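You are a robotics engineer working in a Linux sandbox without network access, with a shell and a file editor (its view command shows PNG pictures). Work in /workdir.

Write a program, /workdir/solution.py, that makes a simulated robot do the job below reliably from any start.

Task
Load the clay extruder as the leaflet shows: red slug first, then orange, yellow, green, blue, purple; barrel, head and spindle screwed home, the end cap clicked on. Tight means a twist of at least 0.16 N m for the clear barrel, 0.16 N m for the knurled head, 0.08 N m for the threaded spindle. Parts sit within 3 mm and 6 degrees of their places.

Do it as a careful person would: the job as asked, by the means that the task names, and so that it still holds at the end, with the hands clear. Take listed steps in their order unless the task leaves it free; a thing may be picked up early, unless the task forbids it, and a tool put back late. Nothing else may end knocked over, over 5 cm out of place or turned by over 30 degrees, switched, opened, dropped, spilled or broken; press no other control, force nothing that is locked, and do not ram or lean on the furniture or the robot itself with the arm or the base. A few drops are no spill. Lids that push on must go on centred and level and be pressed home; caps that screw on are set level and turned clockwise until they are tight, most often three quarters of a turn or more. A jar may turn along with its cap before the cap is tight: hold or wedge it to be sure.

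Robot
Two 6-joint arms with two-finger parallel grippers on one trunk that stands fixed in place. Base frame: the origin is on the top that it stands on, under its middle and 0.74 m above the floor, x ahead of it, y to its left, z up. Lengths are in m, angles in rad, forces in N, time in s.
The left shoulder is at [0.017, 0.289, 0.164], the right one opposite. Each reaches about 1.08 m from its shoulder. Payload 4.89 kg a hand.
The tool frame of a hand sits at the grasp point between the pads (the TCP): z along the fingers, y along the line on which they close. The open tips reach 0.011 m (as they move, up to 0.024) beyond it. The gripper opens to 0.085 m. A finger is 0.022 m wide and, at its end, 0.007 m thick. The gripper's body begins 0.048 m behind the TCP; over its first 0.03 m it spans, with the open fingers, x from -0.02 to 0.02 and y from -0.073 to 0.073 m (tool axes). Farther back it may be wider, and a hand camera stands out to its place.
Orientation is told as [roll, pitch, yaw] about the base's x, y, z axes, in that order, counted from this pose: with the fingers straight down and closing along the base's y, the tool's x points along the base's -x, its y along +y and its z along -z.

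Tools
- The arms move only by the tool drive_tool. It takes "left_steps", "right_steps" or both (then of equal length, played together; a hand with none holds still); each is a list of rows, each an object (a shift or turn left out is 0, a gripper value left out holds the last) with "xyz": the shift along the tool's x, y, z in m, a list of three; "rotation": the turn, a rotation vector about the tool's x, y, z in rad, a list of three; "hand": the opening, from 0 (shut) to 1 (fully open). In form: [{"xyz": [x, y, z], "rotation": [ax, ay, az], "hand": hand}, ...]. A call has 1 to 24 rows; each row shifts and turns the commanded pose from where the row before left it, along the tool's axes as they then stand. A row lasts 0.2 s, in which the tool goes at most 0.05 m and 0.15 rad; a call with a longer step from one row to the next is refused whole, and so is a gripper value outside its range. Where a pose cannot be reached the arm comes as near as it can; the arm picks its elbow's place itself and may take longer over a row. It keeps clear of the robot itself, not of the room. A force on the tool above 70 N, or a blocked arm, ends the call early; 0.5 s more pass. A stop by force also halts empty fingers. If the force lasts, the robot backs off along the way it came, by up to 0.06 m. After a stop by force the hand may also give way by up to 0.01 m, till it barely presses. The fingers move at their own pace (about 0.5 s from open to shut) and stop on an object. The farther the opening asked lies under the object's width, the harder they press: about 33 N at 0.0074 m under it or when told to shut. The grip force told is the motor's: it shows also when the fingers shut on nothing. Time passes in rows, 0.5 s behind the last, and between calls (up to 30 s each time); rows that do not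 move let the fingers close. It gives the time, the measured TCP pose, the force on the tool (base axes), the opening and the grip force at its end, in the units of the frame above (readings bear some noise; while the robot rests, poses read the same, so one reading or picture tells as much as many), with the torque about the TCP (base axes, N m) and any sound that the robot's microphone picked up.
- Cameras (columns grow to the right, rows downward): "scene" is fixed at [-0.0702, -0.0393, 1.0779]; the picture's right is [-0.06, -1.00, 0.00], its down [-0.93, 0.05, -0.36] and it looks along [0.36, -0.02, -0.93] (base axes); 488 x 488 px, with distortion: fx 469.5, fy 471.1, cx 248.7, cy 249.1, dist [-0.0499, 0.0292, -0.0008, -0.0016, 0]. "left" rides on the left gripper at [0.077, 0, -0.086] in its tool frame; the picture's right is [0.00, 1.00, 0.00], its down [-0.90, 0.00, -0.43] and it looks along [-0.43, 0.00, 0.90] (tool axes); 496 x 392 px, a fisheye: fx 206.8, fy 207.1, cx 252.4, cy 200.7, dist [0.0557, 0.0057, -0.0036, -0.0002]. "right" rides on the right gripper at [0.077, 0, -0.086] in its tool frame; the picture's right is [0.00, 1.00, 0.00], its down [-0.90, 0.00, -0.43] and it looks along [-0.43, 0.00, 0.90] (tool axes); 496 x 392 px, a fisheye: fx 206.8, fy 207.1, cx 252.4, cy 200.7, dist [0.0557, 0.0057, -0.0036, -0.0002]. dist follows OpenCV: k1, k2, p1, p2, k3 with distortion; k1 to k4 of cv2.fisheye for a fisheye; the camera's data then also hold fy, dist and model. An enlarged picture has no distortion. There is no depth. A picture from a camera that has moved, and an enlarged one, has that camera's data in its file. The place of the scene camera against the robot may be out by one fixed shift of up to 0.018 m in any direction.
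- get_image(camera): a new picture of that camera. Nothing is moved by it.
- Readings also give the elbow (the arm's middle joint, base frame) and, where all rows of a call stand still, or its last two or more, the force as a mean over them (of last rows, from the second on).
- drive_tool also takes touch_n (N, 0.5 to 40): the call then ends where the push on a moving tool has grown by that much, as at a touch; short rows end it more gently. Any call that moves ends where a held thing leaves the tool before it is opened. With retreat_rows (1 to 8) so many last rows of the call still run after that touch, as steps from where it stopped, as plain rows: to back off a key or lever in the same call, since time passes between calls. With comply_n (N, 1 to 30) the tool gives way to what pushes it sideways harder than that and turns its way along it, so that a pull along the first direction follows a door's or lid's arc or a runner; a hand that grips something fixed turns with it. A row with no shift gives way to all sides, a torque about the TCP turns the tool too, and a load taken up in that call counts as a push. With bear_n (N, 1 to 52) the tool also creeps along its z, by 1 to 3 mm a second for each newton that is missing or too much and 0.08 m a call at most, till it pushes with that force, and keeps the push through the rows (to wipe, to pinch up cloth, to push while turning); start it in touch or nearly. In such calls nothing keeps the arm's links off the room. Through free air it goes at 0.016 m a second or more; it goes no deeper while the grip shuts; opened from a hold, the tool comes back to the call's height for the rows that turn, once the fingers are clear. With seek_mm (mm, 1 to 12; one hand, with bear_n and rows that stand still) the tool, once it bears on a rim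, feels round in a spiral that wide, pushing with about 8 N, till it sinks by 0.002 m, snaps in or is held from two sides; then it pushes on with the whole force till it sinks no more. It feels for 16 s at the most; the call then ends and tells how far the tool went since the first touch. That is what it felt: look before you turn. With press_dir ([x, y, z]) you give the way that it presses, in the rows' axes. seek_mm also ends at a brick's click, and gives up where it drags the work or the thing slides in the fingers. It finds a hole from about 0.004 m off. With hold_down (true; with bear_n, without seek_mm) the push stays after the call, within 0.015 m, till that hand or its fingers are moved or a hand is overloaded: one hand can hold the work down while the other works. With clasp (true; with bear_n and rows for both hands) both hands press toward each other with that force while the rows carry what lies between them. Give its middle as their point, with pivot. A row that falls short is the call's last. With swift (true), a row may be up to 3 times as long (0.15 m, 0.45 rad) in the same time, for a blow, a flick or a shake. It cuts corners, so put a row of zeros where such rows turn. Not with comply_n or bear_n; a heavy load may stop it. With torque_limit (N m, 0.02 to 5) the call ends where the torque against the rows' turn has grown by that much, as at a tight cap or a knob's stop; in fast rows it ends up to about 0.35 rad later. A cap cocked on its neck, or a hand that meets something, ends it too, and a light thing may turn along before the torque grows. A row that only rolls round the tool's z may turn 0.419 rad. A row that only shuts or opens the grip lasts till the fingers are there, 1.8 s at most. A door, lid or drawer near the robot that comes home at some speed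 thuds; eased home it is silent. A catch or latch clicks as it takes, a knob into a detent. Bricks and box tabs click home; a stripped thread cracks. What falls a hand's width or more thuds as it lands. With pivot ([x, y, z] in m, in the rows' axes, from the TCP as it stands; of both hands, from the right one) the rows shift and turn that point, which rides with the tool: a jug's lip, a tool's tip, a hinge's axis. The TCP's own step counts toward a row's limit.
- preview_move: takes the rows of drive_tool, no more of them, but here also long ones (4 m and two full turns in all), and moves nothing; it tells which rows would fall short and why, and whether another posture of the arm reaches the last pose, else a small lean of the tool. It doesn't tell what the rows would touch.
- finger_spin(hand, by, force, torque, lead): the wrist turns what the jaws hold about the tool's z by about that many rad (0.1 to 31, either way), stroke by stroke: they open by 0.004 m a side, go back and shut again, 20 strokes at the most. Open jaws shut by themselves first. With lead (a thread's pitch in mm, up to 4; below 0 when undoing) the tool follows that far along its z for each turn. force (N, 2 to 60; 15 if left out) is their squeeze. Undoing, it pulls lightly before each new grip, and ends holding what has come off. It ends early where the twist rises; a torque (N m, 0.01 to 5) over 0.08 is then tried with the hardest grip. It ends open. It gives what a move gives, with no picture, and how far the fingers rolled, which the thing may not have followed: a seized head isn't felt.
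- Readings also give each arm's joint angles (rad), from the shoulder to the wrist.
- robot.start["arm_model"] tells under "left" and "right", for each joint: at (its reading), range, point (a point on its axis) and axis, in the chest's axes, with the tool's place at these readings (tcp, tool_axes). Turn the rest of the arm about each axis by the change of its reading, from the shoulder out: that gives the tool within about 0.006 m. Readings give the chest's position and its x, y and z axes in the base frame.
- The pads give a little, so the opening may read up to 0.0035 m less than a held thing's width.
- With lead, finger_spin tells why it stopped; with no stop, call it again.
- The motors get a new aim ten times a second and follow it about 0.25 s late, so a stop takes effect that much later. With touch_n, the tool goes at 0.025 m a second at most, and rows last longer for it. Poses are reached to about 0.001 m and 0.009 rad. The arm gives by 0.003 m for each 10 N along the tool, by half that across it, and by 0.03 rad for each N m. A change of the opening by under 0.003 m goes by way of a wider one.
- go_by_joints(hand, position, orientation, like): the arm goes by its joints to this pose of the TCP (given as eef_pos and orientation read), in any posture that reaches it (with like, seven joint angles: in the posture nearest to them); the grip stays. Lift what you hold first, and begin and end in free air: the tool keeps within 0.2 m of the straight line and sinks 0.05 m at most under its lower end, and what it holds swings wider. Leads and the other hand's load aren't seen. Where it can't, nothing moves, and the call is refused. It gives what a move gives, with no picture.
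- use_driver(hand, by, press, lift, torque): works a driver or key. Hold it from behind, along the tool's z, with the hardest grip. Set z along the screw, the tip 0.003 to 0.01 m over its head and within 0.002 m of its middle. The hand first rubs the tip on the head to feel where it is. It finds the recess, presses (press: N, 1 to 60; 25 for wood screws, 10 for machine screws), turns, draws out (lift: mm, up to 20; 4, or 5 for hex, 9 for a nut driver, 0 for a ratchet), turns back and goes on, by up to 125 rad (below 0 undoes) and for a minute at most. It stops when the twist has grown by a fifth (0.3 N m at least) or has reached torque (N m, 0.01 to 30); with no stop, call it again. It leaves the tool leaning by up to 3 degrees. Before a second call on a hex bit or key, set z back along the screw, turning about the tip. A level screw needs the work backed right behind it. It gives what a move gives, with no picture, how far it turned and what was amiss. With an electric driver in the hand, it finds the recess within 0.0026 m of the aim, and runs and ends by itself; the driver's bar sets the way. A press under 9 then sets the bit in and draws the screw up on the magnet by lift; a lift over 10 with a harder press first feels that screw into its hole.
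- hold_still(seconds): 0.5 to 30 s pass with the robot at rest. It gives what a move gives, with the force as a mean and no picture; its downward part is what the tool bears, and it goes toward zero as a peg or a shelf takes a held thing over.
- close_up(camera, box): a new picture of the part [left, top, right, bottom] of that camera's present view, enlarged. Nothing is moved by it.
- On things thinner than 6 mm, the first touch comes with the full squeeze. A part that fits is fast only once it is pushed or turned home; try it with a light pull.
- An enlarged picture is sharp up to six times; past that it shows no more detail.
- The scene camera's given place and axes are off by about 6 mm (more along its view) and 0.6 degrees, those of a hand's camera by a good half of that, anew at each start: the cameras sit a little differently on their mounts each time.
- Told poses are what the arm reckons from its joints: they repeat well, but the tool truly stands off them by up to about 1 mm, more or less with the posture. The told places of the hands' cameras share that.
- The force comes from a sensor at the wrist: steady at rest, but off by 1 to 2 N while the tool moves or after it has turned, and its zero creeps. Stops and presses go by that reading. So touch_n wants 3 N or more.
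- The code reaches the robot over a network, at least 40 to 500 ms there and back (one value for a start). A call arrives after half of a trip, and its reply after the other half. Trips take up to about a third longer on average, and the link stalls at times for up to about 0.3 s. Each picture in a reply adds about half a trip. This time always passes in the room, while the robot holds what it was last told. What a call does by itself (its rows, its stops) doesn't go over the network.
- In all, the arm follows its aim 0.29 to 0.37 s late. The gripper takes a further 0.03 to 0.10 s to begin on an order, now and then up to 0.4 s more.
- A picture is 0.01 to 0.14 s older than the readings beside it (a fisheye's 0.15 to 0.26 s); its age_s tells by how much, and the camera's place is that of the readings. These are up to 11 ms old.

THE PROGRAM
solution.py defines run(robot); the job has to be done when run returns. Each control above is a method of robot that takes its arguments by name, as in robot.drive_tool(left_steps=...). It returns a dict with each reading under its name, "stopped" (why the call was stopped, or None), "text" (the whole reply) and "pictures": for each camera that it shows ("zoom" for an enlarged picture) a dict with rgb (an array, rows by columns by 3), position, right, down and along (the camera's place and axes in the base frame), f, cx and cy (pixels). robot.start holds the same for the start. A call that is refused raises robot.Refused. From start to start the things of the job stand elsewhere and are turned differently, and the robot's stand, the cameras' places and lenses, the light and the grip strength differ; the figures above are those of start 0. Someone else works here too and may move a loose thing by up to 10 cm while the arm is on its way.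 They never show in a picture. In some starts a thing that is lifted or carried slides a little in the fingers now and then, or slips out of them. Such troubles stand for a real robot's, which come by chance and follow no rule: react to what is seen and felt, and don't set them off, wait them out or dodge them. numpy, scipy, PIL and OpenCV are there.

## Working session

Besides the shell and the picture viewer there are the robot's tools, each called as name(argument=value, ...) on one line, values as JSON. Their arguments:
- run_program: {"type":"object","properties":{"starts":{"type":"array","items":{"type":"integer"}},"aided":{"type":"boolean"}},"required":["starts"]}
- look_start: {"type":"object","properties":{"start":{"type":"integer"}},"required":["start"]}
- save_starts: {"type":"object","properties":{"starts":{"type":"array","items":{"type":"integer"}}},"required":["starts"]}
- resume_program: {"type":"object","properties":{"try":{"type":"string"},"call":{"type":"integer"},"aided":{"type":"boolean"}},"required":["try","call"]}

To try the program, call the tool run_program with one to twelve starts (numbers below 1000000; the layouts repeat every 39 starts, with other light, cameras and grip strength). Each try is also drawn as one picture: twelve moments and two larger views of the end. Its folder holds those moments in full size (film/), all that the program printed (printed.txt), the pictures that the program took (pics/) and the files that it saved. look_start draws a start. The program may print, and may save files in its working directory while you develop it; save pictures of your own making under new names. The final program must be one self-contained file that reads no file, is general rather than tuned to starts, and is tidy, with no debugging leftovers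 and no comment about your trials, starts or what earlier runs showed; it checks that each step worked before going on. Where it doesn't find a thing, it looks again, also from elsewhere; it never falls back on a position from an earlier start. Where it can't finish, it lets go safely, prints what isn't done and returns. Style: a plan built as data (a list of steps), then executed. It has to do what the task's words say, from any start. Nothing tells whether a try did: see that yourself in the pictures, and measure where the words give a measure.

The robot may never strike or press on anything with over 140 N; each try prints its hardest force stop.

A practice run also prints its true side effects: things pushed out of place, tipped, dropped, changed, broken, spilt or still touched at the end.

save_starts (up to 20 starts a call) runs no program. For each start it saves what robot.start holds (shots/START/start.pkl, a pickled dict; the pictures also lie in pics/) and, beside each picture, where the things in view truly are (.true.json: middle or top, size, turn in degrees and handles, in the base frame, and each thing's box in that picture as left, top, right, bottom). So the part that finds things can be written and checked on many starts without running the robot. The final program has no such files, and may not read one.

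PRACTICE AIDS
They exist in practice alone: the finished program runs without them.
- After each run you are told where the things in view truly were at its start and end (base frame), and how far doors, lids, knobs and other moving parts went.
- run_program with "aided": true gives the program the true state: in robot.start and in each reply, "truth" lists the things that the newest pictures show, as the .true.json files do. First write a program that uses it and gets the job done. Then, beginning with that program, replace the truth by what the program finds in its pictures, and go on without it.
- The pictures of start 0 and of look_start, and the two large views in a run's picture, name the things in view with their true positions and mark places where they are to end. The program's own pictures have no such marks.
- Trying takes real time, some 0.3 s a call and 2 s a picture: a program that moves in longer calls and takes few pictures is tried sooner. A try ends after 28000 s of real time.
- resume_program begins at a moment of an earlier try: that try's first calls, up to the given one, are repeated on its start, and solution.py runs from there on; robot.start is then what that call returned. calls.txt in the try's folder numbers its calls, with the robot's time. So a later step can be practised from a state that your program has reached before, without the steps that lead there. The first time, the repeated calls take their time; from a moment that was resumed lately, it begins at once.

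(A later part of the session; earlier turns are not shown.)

```bash
cd /workdir && cat src/k5*.py
```

```text
SUPPORTS = ('table', 'tile', 'plate')
FITS = 0.6
BLOCK_FLOOR = 0.006

class Finder:
    """Finds the loose parts: roughly in wide views, then exactly from close by."""

    def __init__(self, bench):
        self.bench, self.eye = bench, bench.eye

    def sightings(self, part, views, axes=(UP,)):
        """Where the part may be in these wide views, as (score, pose, view)."""
        height = part.height + BLOCK_FLOOR * (part is SPINDLE and len(axes) == 1)
        return [(score, pose, view) for view, spot in views
                for score, pose in search(view, part, spot + height * UP, 0.21, axes, len(axes) > 1) if score > 0.35]

    def taken(self, part, pose, view):
        """Whether what shows there is the socket or another part."""
        ray = pose.face + np.linspace(-0.12, 0.12, 49)[:, None] * unit(view.position - pose.face)
        others = {**self.bench.poses, SOCKET: Pose(self.bench.socket, UP)}
        return any(other.distance(where, ray).min() < 0 for other, where in others.items() if other is not part)

    def take_stock(self):
        """Notes every part where the overview shows it, the clearest first, and makes sure of the tall ones."""
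        bench = self.bench
        found = [(*each, part) for part in PARTS for each in self.sightings(part, bench.overview)]
        for _, pose, view, part in sorted(found, key=lambda each: -each[0]):
            if part not in bench.poses and not self.taken(part, pose, view):
                bench.note(part, pose)
        edge = max(pose.face[1] for pose in bench.poses.values()) + 0.045
        bench.solids['other kit'] = lambda points: corner_distance(edge - points[..., 1], points[..., 2] - 0.04)
        for part in (BARREL, SPINDLE):
            self.locate(part)
            bench.keep_high(part is BARREL)

    def leads(self, part):
        """Poses worth a close look: the last known one, then what ever wider looks turn up."""
        bench = self.bench

        def likeliest(views):
            for axes in ([UP], part.leanings[::3 if part.slender else 5]):
                found = self.sightings(part, views, axes)
                found = [(score - 0.3 * self.taken(part, pose, view), pose) for score, pose, view in found]
                for score, pose in sorted(found, key=lambda each: -each[0])[:4]:
                    if score > 0.4:
                        yield pose

        last = bench.poses.get(part)
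        if last:
            yield last
            bench.keep_high(part.slender or 'unseen' in bench.solids)
            bench.forget(part)
            spot = last.face * [1, 1, 0]
            self.eye.aim(spot, 0.36)
            yield from likeliest([(self.eye.shoot(spot, 0.17), spot)])
        for slant, yaw in ((0.0, 0.0), (0.4, 1.6), (0.4, -1.6)):
            bench.survey(slant, yaw)
            yield from likeliest(bench.overview)

    def locate(self, part):
        tried = []
        for lead in self.leads(part):
            if any(np.linalg.norm(part.middle(lead) - each) < 0.012 for each in tried):
                continue
            tried.append(part.middle(lead))
            try:
                quality, pose = self.examine(part, lead)
            except Trouble:
                continue
            if quality > FITS:
                self.bench.keep_high(False)
                return self.accept(part, pose)
        raise Trouble(f'the {part.name} was not found')

    def examine(self, part, lead):
        """Measures the part from two sides."""
        lies = part.slender and lead.tilt > 0.5
        target, span = (part.middle(lead), 0.09) if lies else (lead.face, 0.045)
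        views = []
        for distance, slant in ((0.19, 0.0), (0.17, 0.5)):
            self.eye.aim(target, distance, slant, ignore=[part.name], shun=views)
            views.append(self.eye.shoot(target, span))
        return measure(part, views, part.standing(lead))

    def accept(self, part, pose):
        """Notes a measured pose. One that is about upright on the ground is taken to be exactly so."""
        in_block = part is SPINDLE and pose.tilt < 2 * LEVEL
        height = part.height + (BLOCK_FLOOR if in_block else self.bench.ground(pose.face))
        if (in_block or pose.tilt < LEVEL) and abs(pose.face[2] - height) < 0.005:
            pose = Pose(np.r_[pose.face[:2], height], UP)
            if in_block:
                self.bench.solids['block'] = lambda points: post_distance(points, pose.face, 0.036, 0.036)
        self.bench.note(part, pose)
        return pose

    def glance(self, part, pose, reach=0.008):
        """One picture from where the camera is, of a part that should be about at this pose."""
        lies = part.slender and pose.tilt > 0.5
        view = self.eye.shoot(*((part.middle(pose), 0.08) if lies else (pose.face, part.radius + 0.018)))
        return match(part, [view], part.standing(pose), [pose.axis], reach, [0.002, 0.002, 0.0002, 0.002],
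                     lies or not part.slender)

class Hand:
    """Picks parts up, carries them and sets them down."""

    LEANS = np.radians([-90, -75, -60, -45, -30, -20, -10, 0, 10, 20, 30, 45, 60, 75, 90])
    HOVER = 0.05

    def __init__(self, bench, finder):
        self.bench, self.finder, self.arm = bench, finder, bench.arm
        self.part, self.held = None, None

    @property
    def carried(self):
        place, axes = self.arm.pose
        return Pose(place + axes @ self.held.face, axes @ self.held.axis)

    @property
    def lean(self):
        """The lean of the tool at which the held part is upright."""
        return float(np.arctan2(self.held.axis[0], -self.held.axis[2]))

    def grasps(self, part, pose):
        """Tool poses that pinch the part clear of everything else, as (cost, place, axes), the best first."""
        arm = self.arm
        rolls, leans, backs = grid(YAWS, self.LEANS, [0.0, 0.0015, 0.003])
        aside = unit(np.cross(UP, pose.axis)) if pose.tilt > 1e-3 else np.array([0.0, 1.0, 0.0])
        axes = np.stack([np.cross(aside, pose.axis), aside, pose.axis], 1) @ tool_axes(rolls, leans)
        useful = (axes[:, 2, 2] < -0.55) & (np.abs(leans) < pose.tilt + 0.55)
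        axes, leans, backs = axes[useful], leans[useful], backs[useful]
        pinch = np.stack([-0.006 * np.sin(2 * leans), 0 * leans,
                          tip_reach(2 * part.radius) - 0.006 * np.sin(leans) ** 2 + backs], 1)
        places = pose.face - part.grip * pose.axis - np.einsum('nij,nj->ni', axes, pinch)
        fingers, q = hand_spheres(part.gape), arm.chain.inverse(places, axes)
        tips = np.einsum('nij,kj->nki', axes, hand_spheres(2 * part.radius)[:, :3]) + places[:, None]
        supports = [name for name in SUPPORTS if name in self.bench.solids]
        above = np.min([self.bench.solids[name](tips) - fingers[:, 3] for name in supports], (0, 2))
        spare = np.where(above > 0.0012, arm.clearance(q, fingers, (part.name, *SUPPORTS)), -1.0)
        cameras = places + axes @ (CAMERA_IN_TOOL - self.HOVER * UP)
        sight = pose.face + np.linspace(0.15, 0.8, 8)[:, None] * (cameras - pose.face)[:, None]
        hidden = np.clip(0.014 - arm.room.distance(sight, (part.name, *SUPPORTS)).min(1), 0, 0.014)
        cost = 2 * np.abs(leans) + (leans != 0) + 250 * backs + np.abs(axes[:, 2, 1]) + 50 * hidden
        for cost, i in arm.ranked(places, axes, cost, spare):
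            grasp = places[i], axes[i]
            ways = [arm.line(grasp, (places[i] + self.HOVER * way, axes[i])) for way in (-axes[i][:, 2], UP)]
            if arm.clearance(np.vstack(ways), fingers, [part.name]).min() > 0:
                yield cost, places[i], axes[i]

    def pick(self, part):
        """Takes the part. Tells whether it is held squarely, fit to be put in its place."""
        arm, pose = self.arm, self.finder.locate(part)
        arm.grip(part.gape)
        options = [(*grasp, each) for each in part.readings(pose) for grasp in islice(self.grasps(part, each), 6)]
        for _, place, axes, pose in sorted(options, key=lambda option: option[0]):
            if arm.route(arm.aim, (place - self.HOVER * axes[:, 2], axes)):
                break
        else:
            raise Trouble(f'no way to grip the {part.name}')
        arm.travel(place - self.HOVER * axes[:, 2], axes)
        quality, seen = self.finder.glance(part, pose)
        if quality < 0.75 * FITS or np.linalg.norm(seen.face - pose.face) > 0.004:
            raise Trouble(f'the {part.name} is no longer where it was')
        place = place + (seen.face - pose.face) * [1, 1, 0]
        pose = Pose(np.r_[seen.face[:2], pose.face[2]], pose.axis)
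        arm.shift(place - (part.grip + 0.004 + 0.021 * (part is SPINDLE)) * axes[:, 2], stride=0.012, touch_n=8)
        arm.settle()
        if not arm.shift(place, stride=0.004, touch_n=6):
            raise Trouble(f'the fingers met something on the way to the {part.name}')
        if not -0.0045 < arm.grip(0.0) - 2 * part.radius < 0.003:
            raise Trouble(f'the fingers missed the {part.name}')
        place, axes = arm.pose
        self.hold(part, Pose((pose.face - place) @ axes * [1, 0, 1], unit(pose.axis @ axes * [1, 0, 1])))
        arm.shift(arm.aim[0] + self.HOVER * UP, stride=0.012)
        self.feel()
        return pose.tilt < 1e-3 and abs(self.lean) < 0.03

    def hold(self, part, held):
        self.part, self.held = part, held
        self.bench.forget(part)
        points = np.vstack([rim(held, radius, height, 8)[0] for radius, low, high in part.body
                            for height in np.linspace(low, high, int((high - low) / 0.02) + 2)])
        self.arm.load = np.insert(points, 3, 0.0, 1)

    def feel(self):
        if self.arm.opening < 2 * self.part.radius - 0.0045 or 'left the tool' in self.arm.reading['text']:
            raise Trouble(f'the {self.part.name} slipped out of the fingers')

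    def release(self, way):
        """Opens the fingers and draws them back by this way."""
        self.arm.grip(self.part.gape)
        self.part, self.held, self.arm.load = None, None, np.zeros((0, 4))
        self.arm.shift(self.arm.aim[0] + way, stride=0.012)

    def free_spots(self, part):
        """Places on the bare table where the part can be gripped straight from above, the handiest first."""
        bench, arm = self.bench, self.arm
        spots = np.stack(grid(np.arange(0.1, 0.47, 0.02), np.arange(-0.46, 0.3, 0.02), [0.0]), 1)
        around = spots[:, None] + np.vstack([rim(Pose(0 * UP, UP), radius, 0.0, 12)[0] for radius in (0.012, 0.028, 0.045)])
        wood = np.fmax.reduce([view.sample(likeness(view, 'wood'), around) for view, _ in bench.overview])
        room = arm.room.distance(spots + 0.002 * UP, ['table'])
        spots = spots[(np.nan_to_num(wood).min(1) > 0.5) & (room > part.radius + 0.025)]
        index, yaws = grid(np.arange(len(spots)), YAWS[::3])
        above = spots[index] + (part.height - part.grip + 0.024) * UP
        with bench.foreseeing(0.265):
            clear = arm.clearance(arm.chain.inverse(above, tool_axes(yaws)), hand_spheres(part.gape), SUPPORTS) > 0.006
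        ease = np.minimum(np.bincount(index, clear), 5)
        cost = 4 * np.linalg.norm(spots - arm.aim[0] * [1, 1, 0], axis=1) - 0.3 * ease
        return [spots[i] for i in np.argsort(cost) if ease[i] >= 2]

    def set_down(self):
        """Stands the held part on a free spot of the table."""
        arm, part = self.arm, self.part
        spots = np.array(self.free_spots(part)[:45:3]).reshape(-1, 3)
        topples = 0.62 * np.arctan2(part.body[-1][0], part.height / 2)
        index, yaws, tilts = grid(np.arange(len(spots)), YAWS, np.arange(0.0, topples, 0.2))
        axes = tool_axes(yaws, self.lean - np.sign(self.lean) * tilts)
        leaning = axes @ self.held.axis
        faces = spots[index] + leaning * [1, 1, 0] * part.height + part.drop(leaning)[:, None] * UP
        places, fingers = faces - axes @ self.held.face, hand_spheres(part.gape)
        lowest = (axes[:, 2] @ fingers[:, :3].T + places[:, 2:] - fingers[:, 3]).min(1)
        spare = np.where(lowest > 0.001, arm.clearance(arm.chain.inverse(places, axes), fingers, ['table']), -1.0)
        for _, i in arm.ranked(places, axes, 0.03 * index + (8 if part.slender else 2) * tilts, spare):
            down, back = (places[i], axes[i]), -self.HOVER * axes[i][:, 2]
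            ways = np.vstack([arm.line(down, (places[i] + way, axes[i])) for way in (back, 0.025 * UP)])
            if arm.clearance(ways, fingers).min() > 0 and arm.route(arm.aim, (places[i] + 0.025 * UP, axes[i])):
                break
        else:
            raise Trouble(f'no place to set the {part.name} down')
        arm.travel(places[i] + 0.025 * UP, axes[i])
        self.feel()
        arm.shift(places[i] - 0.004 * UP, stride=0.002, touch_n=4)
        self.feel()
        self.release(back)
        self.bench.note(part, Pose(spots[index[i]] + part.height * UP, UP))

    def fetch(self, part):
        """Takes the part squarely; one that can only be taken aslant is first stood where it can."""
        for _ in range(3):
            if self.pick(part):
                return
            self.set_down()
        raise Trouble(f'the {part.name} could not be gripped squarely')
```

```bash
cd /workdir && cat src/k6*.py
```

```text
class Step(NamedTuple):
    """One step of the leaflet. `rests` is the height of the part's face when it is let go or turned, `home` after."""
    part: Part
    way: str
    rests: float
    home: float
    pitch: float = 0.0
    torque: float = 0.0

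PLAN = [Step(DIE, 'seat', 0.07, 0.07),
        Step(RING, 'seat', 0.07, 0.07),
        Step(BARREL, 'screw', 0.169, 0.163, pitch=2.0, torque=0.25),
        *[Step(part, 'drop', 0.169, 0.082 + 0.012 * index) for index, part in enumerate(SLUGS)],
        Step(PISTON, 'drop', 0.168, 0.157),
        Step(HEAD, 'screw', 0.181, 0.175, pitch=2.0, torque=0.25),
        Step(SPINDLE, 'screw', 0.253, 0.244, pitch=3.0, torque=0.14),
        Step(WHEEL, 'seat', 0.256, 0.256),
        Step(CAP, 'click', 0.272, 0.271)]

class Fitter:
    """Carries out the steps on the extruder's stand and checks each."""

    def __init__(self, robot):
        self.arm = Arm(robot, 'right', Room())
        park(robot, self.arm)
        self.eye = Eye(self.arm)
        self.bench = Bench(self.arm, self.eye)
        self.finder = Finder(self.bench)
        self.hand = Hand(self.bench, self.finder)
        self.done, self.centre = [], None

    def prepare(self):
        self.bench.explore()
        self.centre = self.bench.socket * [1, 1, 0]
        self.finder.take_stock()

    def make_room(self):
        """Moves aside the parts that the growing stack would hem in."""
        for before, step in zip(PLAN[2:], PLAN[3:]):
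            pose = self.bench.poses.get(step.part)
            with self.bench.foreseeing(max(before.home + 0.021 * (before.part is SPINDLE), 0.163)):
                free = not pose or any(axes[2, 2] < -0.999 for *_, axes in islice(self.hand.grasps(step.part, pose), 1))
            if not free and step.part is not SPINDLE:
                self.hand.pick(step.part)
                self.hand.set_down()

    @property
    def stack(self):
        return ['stand'] + [step.part.name for step in self.done]

    @property
    def summit(self):
        return max([SOCKET_TOP] + [step.home + max(high for _, _, high in step.part.body) for step in self.done])

    def carry(self, step):
        """Takes the held part upright to just above the stack."""
        arm, hand = self.arm, self.hand
        axes = tool_axes(YAWS, np.full(len(YAWS), hand.lean))
        lowest, places = (self.centre + height * UP - axes @ hand.held.face
                          for height in (step.home, self.summit + step.part.height + 0.025))
        spare = np.minimum(arm.clearance(arm.chain.inverse(places, axes)),
                           arm.clearance(arm.chain.inverse(lowest, axes), hand_spheres(step.part.gape), self.stack))
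        for _, i in arm.ranked(places, axes, 0.0, spare):
            if arm.route(arm.aim, (places[i], axes[i])):
                arm.travel(places[i], axes[i])
                return hand.feel()
        raise Trouble(f'no way to carry the {step.part.name} to the stand')

    def lower(self, step):
        """Lowers the held part until it rests where it should, feeling for the way in if it meets a rim."""
        arm, hand = self.arm, self.hand

        def tool_at(height):
            return self.centre + height * UP - arm.aim[1] @ hand.held.face

        arm.call('hold_still', seconds=0.5)
        self.finder.glance(step.part, hand.carried)
        arm.shift(tool_at(self.summit + step.part.height + 0.005), stride=0.006, touch_n=6)
        arm.settle(0.0005)
        arm.shift(tool_at(step.rests - 0.006), stride=0.002, touch_n=6)
        hand.feel()
        if hand.carried.face[2] > step.rests + 0.0025:
            arm.call('drive_tool', **{arm.hand + '_steps': [{}] * 3}, bear_n=10, seek_mm=4)
            arm.aim = arm.pose
            hand.feel()
        if abs(hand.carried.face[2] - step.rests) > 0.004:
            raise Trouble(f'the {step.part.name} did not go in')

    def screw(self, step):
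        for _ in range(4):
            reply = self.arm.call('finger_spin', hand=self.arm.hand, by=25, force=20, torque=step.torque, lead=step.pitch)
            self.arm.aim = self.arm.pose
            if 'rose to the torque' in reply['text']:
                return
        raise Trouble(f'the {step.part.name} does not get tight')

    def click(self, step):
        heard = 'snap' in self.arm.reading['text']
        for force in (10, 14):
            if not heard:
                self.arm.shift(self.arm.aim[0] - 0.007 * UP, stride=0.002, touch_n=force)
                heard = 'snap' in self.arm.reading['text']
        if not heard:
            raise Trouble(f'the {step.part.name} did not click')

    def inspect(self, step):
        target, views = self.centre + step.home * UP, []
        for distance, slant in ((0.14, 0.0), (0.14, 0.65)):
            self.eye.aim(target, distance + max(self.summit - step.home, 0) * (slant == 0), slant, ignore=self.stack + [step.part.name], shun=views)
            views.append(self.eye.shoot(target, 0.04))
        return match(step.part, views, target, [UP], 0.006, [0.003, 0.003, 0.004, 0.1], whole=False)

    def perform(self, step):
        self.hand.fetch(step.part)
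        self.carry(step)
        self.lower(step)
        if step.way == 'screw':
            self.screw(step)
        elif step.way == 'click':
            self.click(step)
        self.hand.release((step.part.grip + 0.035) * UP)
        self.arm.settle(0.002)
        self.bench.note(step.part, Pose(self.centre + step.home * UP, UP))
        self.inspect(step)
        self.done.append(step)

    def recover(self):
        arm, hand = self.arm, self.hand
        part, last = hand.part, hand.carried if hand.part else None
        if part and arm.opening > 2 * part.radius - 0.0045:
            arm.shift(arm.aim[0] + 0.04 * UP, stride=0.008)
            hand.set_down()
        elif part:
            hand.release(0.02 * UP)
            self.bench.note(part, Pose(last.face * [1, 1, 0] + part.height * UP, UP))
        else:
            arm.grip(max(arm.opening + 0.012, 0.037))
            arm.shift(arm.aim[0] - 0.05 * arm.aim[1][:, 2], stride=0.012, touch_n=8)

def run(robot):
    fitter = Fitter(robot)
    fitter.prepare()
    fitter.make_room()
    for step in PLAN:
        for _ in range(5):
            try:
                fitter.perform(step)
                break
            except Trouble as trouble:
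                print(trouble)
                fitter.recover()
        else:
            print('Not done:', step.part.name)
            return
```

```bash
cd /workdir && cat src/k0.py src/kp.py src/k1.py
```

```text
from contextlib import contextmanager
from itertools import islice
from typing import NamedTuple

import cv2
import numpy as np
from scipy.optimize import least_squares
from scipy.spatial.transform import Rotation
UP = np.array([0.0, 0.0, 1.0])
FINGERS_DOWN = np.diag([-1.0, 1.0, -1.0])
MAX_OPENING = 0.085
CAMERA_IN_TOOL = np.array([0.077, 0.0, -0.086])
YAWS = np.radians(np.arange(-180, 180, 15))

def unit(v):
    return v / np.linalg.norm(v, axis=-1, keepdims=True)

def turn(vector):
    return Rotation.from_rotvec(vector).as_matrix()

def tool_axes(yaw, lean=0.0):
    """Fingers down, leant toward the camera's side by `lean`, then turned about the vertical by `yaw`."""
    return turn(np.multiply.outer(yaw, UP)) @ FINGERS_DOWN @ turn(np.multiply.outer(lean, [0.0, 1.0, 0.0]))

def grid(*values):
    return [axis.ravel() for axis in np.meshgrid(*values)]

def tip_reach(opening):
    return float(np.interp(opening, [0.0, 0.022, 0.038, 0.055, 0.085], [0.024, 0.024, 0.0228, 0.0202, 0.011]))

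def hand_spheres(opening):
    """Spheres (x, y, z, radius; tool frame) that cover the gripper and its camera."""
    side, tip = opening / 2, tip_reach(opening)
    finger = [(x, side + 0.004, tip - 0.004, 0.004) for x in (-0.0075, 0.0, 0.0075)]
    finger += [(x, side + 0.006, tip - 0.013, 0.006) for x in (-0.006, 0.006)]
    finger += [(x, side + 0.008, tip - 0.026, 0.008) for x in (-0.005, 0.005)]
    finger += [(0.0, side + 0.014, tip - 0.041, 0.014), (0.0, side + 0.018, tip - 0.056, 0.018),
               (0.0, 0.046, -0.062, 0.021), (0.0, 0.048, -0.085, 0.022)]
    body = [(0.0, 0.0, -0.072, 0.026), (0.0, 0.0, -0.105, 0.041), (0.0, 0.0, -0.13, 0.042),
            (0.05, 0.0, -0.115, 0.026), (0.08, 0.0, -0.097, 0.028)]
    return np.array(finger + [(x, -y, z, r) for x, y, z, r in finger] + body)

class Chain:
    """Closed-form kinematics of one arm. The left arm is the mirror image of the right one."""

    UPPER, FORE, SHOULDER, ELBOW, OFFSET, WRIST, TOOL = 0.425, 0.392, 0.138, 0.007, 0.134, 0.1, 0.242

    def __init__(self, hand, start):
        model = start['arm_model'][hand]
        self.mirror = np.array([1.0, 1.0 if hand == 'right' else -1.0, 1.0])
        self.base = np.add(model['point'][0], start['chest position'])
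        self.limits = np.delete(np.array(model['range']), 2, 0)

    def frames(self, q):
        q = np.atleast_2d(q)
        sin, cos = (lambda a: np.sin(a)[:, None]), (lambda a: np.cos(a)[:, None])
        ahead = cos(q[:, 0]) * [1, 0, 0] + sin(q[:, 0]) * [0, 1, 0]
        across = np.cross(UP, ahead)
        fore, pitch = q[:, 1] + q[:, 2], q[:, 1] + q[:, 2] - q[:, 3]
        elbow = self.ELBOW * across + self.UPPER * (sin(q[:, 1]) * ahead + cos(q[:, 1]) * UP)
        wrist1 = elbow + self.FORE * (sin(fore) * ahead + cos(fore) * UP)
        wrist2 = wrist1 + (self.OFFSET - self.ELBOW) * across
        link = cos(pitch) * ahead - sin(pitch) * UP
        wrist3 = wrist2 + self.WRIST * link
        z = cos(q[:, 4]) * across - sin(q[:, 4]) * np.cross(link, across)
        x = -cos(q[:, 5]) * link - sin(q[:, 5]) * np.cross(z, link)
        axes = np.stack([x, np.cross(z, x), z], -1) * np.outer(self.mirror, self.mirror)
        points = np.stack([elbow, wrist1, wrist2, wrist3, wrist3 + self.TOOL * z]) * self.mirror + self.base
        return points, across * self.mirror, axes

    def forward(self, q):
        points, _, axes = self.frames(q)
        return points[-1], axes

    def inverse(self, p, axes):
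        """Joint angles with the elbow up; NaN where the pose is out of reach."""
        axes = np.reshape(axes, (-1, 3, 3)) * np.outer(self.mirror, self.mirror)
        x, z = axes[..., 0], axes[..., 2]
        dot = lambda a, b: (a * b).sum(-1)
        wrist3 = (np.atleast_2d(p) - self.base) * self.mirror - self.TOOL * z
        with np.errstate(invalid='ignore', divide='ignore'):
            q0 = np.arctan2(wrist3[:, 1], wrist3[:, 0]) - np.arcsin(self.OFFSET / np.hypot(*wrist3[:, :2].T))
            q0 = (q0 + np.pi) % (2 * np.pi) - np.pi
            ahead = np.stack([np.cos(q0), np.sin(q0), 0 * q0], -1)
            across = np.cross(UP, ahead)
            q4 = np.arccos(dot(z, across))
            pitch = np.arctan2(-dot(z, ahead), -z[..., 2])
            link = np.cos(pitch)[:, None] * ahead - np.sin(pitch)[:, None] * UP
            wrist2 = wrist3 - self.WRIST * link
            out, up = dot(wrist2, ahead), wrist2[:, 2]
            q2 = np.arccos((out ** 2 + up ** 2 - self.UPPER ** 2 - self.FORE ** 2) / (2 * self.UPPER * self.FORE))
            q1 = np.arctan2(out, up) - np.arctan2(self.FORE * np.sin(q2), self.UPPER + self.FORE * np.cos(q2))
            q5 = np.arctan2(-dot(x, np.cross(z, link)), -dot(x, link))
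        return np.stack([q0, q1, q2, q1 + q2 - pitch, q4, q5], -1)

    def allows(self, q, spare=0.08):
        inside = ((q > self.limits[:, 0] + spare) & (q < self.limits[:, 1] - spare)).all(-1)
        return inside & (q[..., 2] > 0.35) & (np.sin(q[..., 4]) > 0.35)

    def spheres(self, q, tool):
        """The links as spheres: those up to the elbow, the forearm's, and those from the wrist on."""
        (elbow, wrist1, wrist2, wrist3, tcp), across, axes = self.frames(q)
        base = np.broadcast_to(self.base, elbow.shape)
        z, shoulder = axes[..., 2], self.SHOULDER * across

        def row(a, b, count, radius):
            centres = a[:, None] + (b - a)[:, None] * np.linspace(0, 1, count)[:, None]
            return np.concatenate([centres, np.full(centres.shape[:2] + (1,), radius)], -1)

        root = [row(base - 0.15 * UP, base - 0.12 * UP, 2, 0.075), row(base - 0.06 * UP, base + 0.03 * UP, 3, 0.062),
                row(base + 0.4 * shoulder, base + 1.15 * shoulder, 4, 0.063),
                row(base + shoulder, elbow + shoulder, 10, 0.054), row(elbow, elbow + 1.1 * shoulder, 4, 0.062)]
        held = np.einsum('nij,kj->nki', axes, tool[:, :3]) + tcp[:, None]
        end = [row(wrist1 - 0.02 * across, wrist2, 5, 0.044), row(wrist2 + 0.2 * (wrist2 - wrist3), wrist3, 4, 0.044),
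               row(wrist3 - 0.025 * z, wrist3 + 0.085 * z, 4, 0.044),
               np.concatenate([held, np.broadcast_to(tool[:, 3:], held.shape[:2] + (1,))], -1)]
        return np.concatenate(root, 1), row(elbow, wrist1, 11, 0.042), np.concatenate(end, 1)

def gap_between(a, b):
    """Smallest gap between two sets of spheres, pose by pose."""
    distance = np.linalg.norm(a[..., :, None, :3] - b[..., None, :, :3], axis=-1)
    return (distance - a[..., :, None, 3] - b[..., None, :, 3]).min((-1, -2))

def box_distance(points, centre, half, yaw=0.0):
    outside = np.abs((points - centre) @ turn(UP * yaw)) - half
    return np.linalg.norm(np.maximum(outside, 0), axis=-1) + np.minimum(outside.max(-1), 0)

def corner_distance(out, up):
    return np.hypot(np.maximum(out, 0), np.maximum(up, 0)) + np.minimum(np.maximum(out, up), 0)

def post_distance(points, xy, radius, top):
    return corner_distance(np.linalg.norm(points[..., :2] - xy[:2], axis=-1) - radius, points[..., 2] - top)

def ball_distance(points, balls):
    return np.min([np.linalg.norm(points - ball[:3], axis=-1) - ball[3] for ball in balls], 0)

def trunk_distance(points):
    mast = unit(np.array([-0.22, 0.0, 1.0]))
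    offset = points - 0.1 * UP
    to_mast = np.linalg.norm(offset - np.maximum(offset @ mast, 0)[..., None] * mast, axis=-1) - 0.02
    return np.minimum.reduce([to_mast, post_distance(points, np.zeros(2), 0.051, 0.09),
                              box_distance(points, [-0.018, 0.0, 0.097], [0.096, 0.03, 0.013])])

FACE, BORE, SIDE = range(3)
LEVEL = np.radians(9)
COLOURS = {'grey': (0.0, 0.0), 'wood': (0.15, -0.26), 'brass': (0.22, -0.86), 'red': (0.9, -0.02),
           'orange': (0.58, -0.55), 'yellow': (0.15, -0.98), 'green': (-0.52, -0.32), 'teal': (-0.7, 0.04),
           'blue': (-0.3, 0.51), 'purple': (0.36, 0.63)}

class Pose(NamedTuple):
    """Where a round part is: the middle of its top face, and its axis from foot to top."""
    face: np.ndarray
    axis: np.ndarray

    @property
    def tilt(self):
        return float(np.arccos(np.clip(self.axis[2], -1, 1)))

class Part(NamedTuple):
    """A round part. Heights count from the top face of its first section, which is the one that is gripped."""
    name: str
    colour: str
    body: tuple
    bore: float = 0.0
    grip: float = 0.006
    metal: bool = False
    bevel: float = 0.0
    reversible: bool = False

    @property
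    def radius(self):
        return self.body[0][0]

    @property
    def height(self):
        return -min(low for _, low, _ in self.body)

    @property
    def gape(self):
        """The opening with which the fingers go round it."""
        return 2 * self.radius + 0.016

    @property
    def slender(self):
        return self.height > 0.05

    @property
    def extent(self):
        return float(np.hypot(self.height, self.radius))

    @property
    def leanings(self):
        """The axes to try where it does not stand upright."""
        yaws, tilts = grid(*((np.radians(np.arange(0, 360, 5)), [1.57]) if self.slender else
                             (YAWS[::2], [0.4, 0.7, 1.1, 1.57])))
        return -tool_axes(yaws, tilts)[..., 2]

    def drop(self, axis):
        """How far its lowest point lies under the middle of its face."""
        rise = axis[..., 2]
        flat = np.sqrt(np.maximum(1 - rise ** 2, 0))
        return np.max([radius * flat - np.minimum(low * rise, high * rise) for radius, low, high in self.body], 0)

    def resting(self, near, axis):
        """The pose with this axis that rests on the same ground as an upright one with its face at `near`."""
        return Pose(near + [*(axis[:2] * self.height / 2), self.drop(axis) - self.height], axis)

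    def standing(self, pose):
        """Where its face would be if it stood upright on the same ground."""
        return 2 * pose.face - self.resting(pose.face, pose.axis).face

    def readings(self, pose):
        """The pose, and its mirror image where a lying part may as well be taken by its other end."""
        other = Pose(pose.face - self.height * pose.axis, -pose.axis)
        return [pose, other] if self.reversible and pose.axis[2] < 0.35 else [pose]

    def middle(self, pose):
        return pose.face - pose.axis * self.height / 2

    def distance(self, pose, points):
        up = (points - pose.face) @ pose.axis
        out = np.sqrt(np.maximum(((points - pose.face) ** 2).sum(-1) - up ** 2, 0))
        return np.min([corner_distance(out - radius, np.maximum(up - high, low - up))
                       for radius, low, high in self.body], 0)

def slug(colour):
    return Part(colour + ' slug', colour, ((0.0105, -0.012, 0.0),), bevel=0.0015, reversible=True)

SOCKET = Part('socket', 'grey', ((0.015, -0.012, 0.0),), 0.0115, metal=True)
DIE = Part('die', 'brass', ((0.0108, -0.011, 0.0),), 0.00485, 0.0065, metal=True, reversible=True)
RING = Part('seal ring', 'grey', ((0.01425, -0.008, 0.0),), 0.01125, 0.0055, reversible=True)
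BARREL = Part('barrel', 'grey', ((0.014, -0.011, 0.0), (0.0118, -0.087, -0.011), (0.019, -0.111, -0.087)),
              0.01125, 0.028, metal=True)
SLUGS = [slug(colour) for colour in ('red', 'orange', 'yellow', 'green', 'blue', 'purple')]
PISTON = Part('piston', 'grey', ((0.0109, -0.015, 0.0), (0.011, -0.009, -0.005)), 0.0, 0.005, reversible=True)
HEAD = Part('head', 'grey', ((0.01875, -0.022, 0.0),), 0.0045, 0.017, metal=True)
SPINDLE = Part('spindle', 'grey', ((0.011, -0.01, 0.0), (0.004, 0.0, 0.021), (0.004, -0.082, -0.01)), 0.0, 0.011,
               metal=True)
WHEEL = Part('hand wheel', 'grey', ((0.027, -0.012, 0.0),), 0.00475, 0.008)
CAP = Part('end cap', 'teal', ((0.009, -0.015, 0.0),), 0.0, 0.01, bevel=0.002)
PARTS = [DIE, RING, BARREL, *SLUGS, PISTON, HEAD, SPINDLE, WHEEL, CAP]

class Trouble(Exception):
    """A step did not go as it should; it may be worth another attempt."""

class Room:
    """What the arm keeps clear of, as named distance functions."""

    def __init__(self):
        self.solids = {'table': lambda points: points[..., 2] + 0.0005,
                       'trunk': lambda points: trunk_distance(points) - 0.004}

    def distance(self, points, ignore=()):
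        return np.min([solid(points) for name, solid in self.solids.items() if name not in ignore], 0)

class Arm:
    """One arm: its commanded pose, collision-checked moves and the gripper."""

    def __init__(self, robot, hand, room):
        self.robot, self.hand, self.room = robot, hand, room
        self.chain = Chain(hand, robot.start)
        self.reading = robot.start
        self.aim = self.pose
        self.load = np.zeros((0, 4))

    @property
    def pose(self):
        axes = Rotation.from_euler('xyz', self.reading[self.hand + '_orientation']).as_matrix() @ FINGERS_DOWN
        return np.array(self.reading[self.hand + '_eef_pos']), axes

    @property
    def opening(self):
        return self.reading[self.hand + '_opening']

    @property
    def joints(self):
        return self.chain.inverse(*self.aim)[0]

    def shape(self):
        return np.vstack([hand_spheres(self.opening), self.load])

    def clearance(self, q, tool=None, ignore=()):
        """The room to spare at each of these joint angles; negative where they will not do."""
        q = np.atleast_2d(q)
        spare = np.full(len(q), -1.0)
        allowed = self.chain.allows(q)
        if allowed.any():
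            root, fore, end = self.chain.spheres(q[allowed], self.shape() if tool is None else tool)
            own = end[:, :13 + len(hand_spheres(0.0))]
            moving = np.concatenate([root[:, 5:], fore, end], 1)
            moving[:, :root.shape[1] - 5 + fore.shape[1] + 13, 3] += 0.012
            spare[allowed] = np.minimum.reduce([
                (self.room.distance(moving[..., :3], ignore) - moving[..., 3]).min(1),
                gap_between(own, root[:, :19]) - 0.031, gap_between(end, root[:, :19]),
                gap_between(own[:, 13:], fore) - 0.01])
        return spare

    def line(self, start, goal, count=None):
        """Joint angles along the straight line between two poses."""
        swing = Rotation.from_matrix(start[1].T @ goal[1]).as_rotvec()
        count = count or int(max(np.linalg.norm(goal[0] - start[0]) / 0.012, np.linalg.norm(swing) / 0.06)) + 2
        share = np.linspace(0, 1, count)[:, None]
        q = self.chain.inverse(start[0] + share * (goal[0] - start[0]), start[1] @ turn(share * swing))
        return q if np.abs(np.diff(q, axis=0)).max() < 1.0 else q * np.nan

    def route(self, start, goal, tool=None, ignore=()):
        """Legs of joint angles that lead clear of everything from one pose to another, or None."""
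        def sweep(a, b):
            qa, qb = self.chain.inverse(*a)[0], self.chain.inverse(*b)[0]
            return np.linspace(qa, qb, int(np.nan_to_num(np.abs(qb - qa).max()) / 0.025) + 2)

        def raised(pose, height):
            return np.array([pose[0][0], pose[0][1], max(pose[0][2], height)]), pose[1]

        def backed(pose, way):
            return pose[0] - way * pose[1][:, 2], pose[1]

        def options():
            yield [self.line(start, goal)]
            yield [sweep(start, goal)]
            lowest = min(start[0][2], goal[0][2])
            for height in lowest + np.arange(0.03, 0.4, 0.04):
                a, b = raised(start, height), raised(goal, height)
                for middle in (self.line, sweep):
                    yield [self.line(start, a), middle(a, b), self.line(b, goal)]
            for way in (0.0, 0.04, 0.09, 0.15):
                a, b = backed(start, way), backed(goal, way)
                yield [self.line(start, a), sweep(a, b), self.line(b, goal)]
                for place in ([0.3, -0.2, 0.34], [0.25, 0.0, 0.4], [0.38, -0.45, 0.34]):
                    for yaw in (0.0, 1.5, -1.5):
                        via = (np.array(place) * self.chain.mirror, tool_axes(yaw))
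                        yield [self.line(start, a), sweep(a, via), sweep(via, b), self.line(b, goal)]

        ends = self.clearance(np.vstack([self.chain.inverse(*start), self.chain.inverse(*goal)]), tool, ignore)
        if ends[1] < -0.002:
            return None
        for legs in options():
            legs = [leg for leg in legs if not np.abs(leg[0] - leg[-1]).max() < 1e-6] or legs[:1]
            q = np.vstack(legs)
            if np.isnan(q).any():
                continue
            places = self.chain.forward(q)[0]
            gone, left = (np.linalg.norm(places - pose[0], axis=1) for pose in (start, goal))
            needed = np.minimum(np.minimum(ends[0] + 0.04 * gone, ends[1] + 0.04 * left), 0.015) - 0.003
            if (self.clearance(q, tool, ignore) >= needed).all():
                return legs
        return None

    def ranked(self, places, axes, cost, spare):
        """The poses that have room to spare, as (cost, index), the best first."""
        effort = np.abs(self.chain.inverse(places, axes) - self.joints) @ [0.1, 0.1, 0.1, 0.1, 0.1, 0.04]
        cost = np.where(spare > 0, cost + np.nan_to_num(effort) - 40 * np.minimum(spare, 0.015), np.inf)
        return [(cost[i], i) for i in np.argsort(cost)[:25] if np.isfinite(cost[i])]

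    def call(self, tool, **arguments):
        self.reading = getattr(self.robot, tool)(**arguments)
        return self.reading

    def drive(self, places, axes, **options):
        """Drives through these poses, one a row. Tells whether the last was reached without a stop."""
        for first in range(0, len(places), 24):
            rows, origin = [], self.aim[0]
            for place, frame in zip(places[first:first + 24], axes[first:first + 24]):
                rows.append({'xyz': (self.aim[1].T @ (place - self.aim[0])).tolist(),
                             'rotation': Rotation.from_matrix(self.aim[1].T @ frame).as_rotvec().tolist()})
                self.aim = (place, frame)
            reply = self.call('drive_tool', **{self.hand + '_steps': rows}, **options)
            if reply['stopped'] and "on the row's line" in reply['text'] and np.linalg.norm(self.aim[0] - origin) > 0:
                way = unit(self.aim[0] - origin)
                self.aim = (origin + way * ((self.pose[0] - origin) @ way), self.aim[1])
                return False
            astray = Rotation.from_matrix(self.aim[1].T @ self.pose[1]).magnitude()
            if reply['stopped'] or np.linalg.norm(self.pose[0] - self.aim[0]) > 0.005 or astray > 0.04:
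                self.aim = self.pose
                return False
        return True

    def shift(self, place, axes=None, stride=0.02, **options):
        """A straight, unchecked move, for short ways."""
        axes = self.aim[1] if axes is None else axes
        swing = Rotation.from_matrix(self.aim[1].T @ axes).as_rotvec()
        count = int(max(np.linalg.norm(place - self.aim[0]) / stride, np.linalg.norm(swing) / 0.1)) + 1
        share = np.linspace(0, 1, count + 1)[1:, None]
        return self.drive(self.aim[0] + share * (place - self.aim[0]), self.aim[1] @ turn(share * swing), **options)

    def follow(self, q):
        """Drives along a leg of joint angles, easing in and out."""
        places, axes = self.chain.forward(q)
        turned = Rotation.from_matrix(np.swapaxes(axes[:-1], 1, 2) @ axes[1:]).magnitude()
        effort = np.max([np.linalg.norm(np.diff(places, axis=0), axis=1) / 0.036, turned / 0.125,
                         np.abs(np.diff(q, axis=0)).max(1) / 0.16], 0)
        effort = np.r_[0, np.cumsum(effort + 1e-9)]
        count = int(effort[-1]) + 1
        pace = np.r_[0.5, np.ones(count - 1), 0.5] if count > 1 else np.ones(1)
        marks = np.cumsum(pace) / pace.sum() * effort[-1]
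        return self.drive(*self.chain.forward(np.stack([np.interp(marks, effort, angle) for angle in q.T], 1)))

    def travel(self, place, axes, ignore=()):
        legs = self.route(self.aim, (np.asarray(place, float), axes), ignore=ignore)
        if legs is None:
            raise Trouble('no clear way for the arm')
        for leg in legs:
            if not self.follow(leg):
                raise Trouble('the arm stopped on its way')

    def settle(self, within=0.0007):
        """In free air: takes out what is left between the wanted and the measured pose."""
        wanted = self.aim
        for _ in range(3):
            place, axes = self.pose
            offset, swing = wanted[0] - place, Rotation.from_matrix(axes.T @ wanted[1]).as_rotvec()
            if np.linalg.norm(offset) < within and np.linalg.norm(swing) < 0.011:
                break
            share = 1.0 if np.linalg.norm(offset) > 0.002 else 0.6
            self.aim = (wanted[0] - share * offset, wanted[1] @ turn(-swing * (np.linalg.norm(swing) > 0.011)))
            self.shift(*wanted)

    def grip(self, width):
        share = float(np.clip(width / MAX_OPENING, 0, 1))
        self.call('drive_tool', **{self.hand + '_steps': [{'hand': share}]})
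        return self.opening
```

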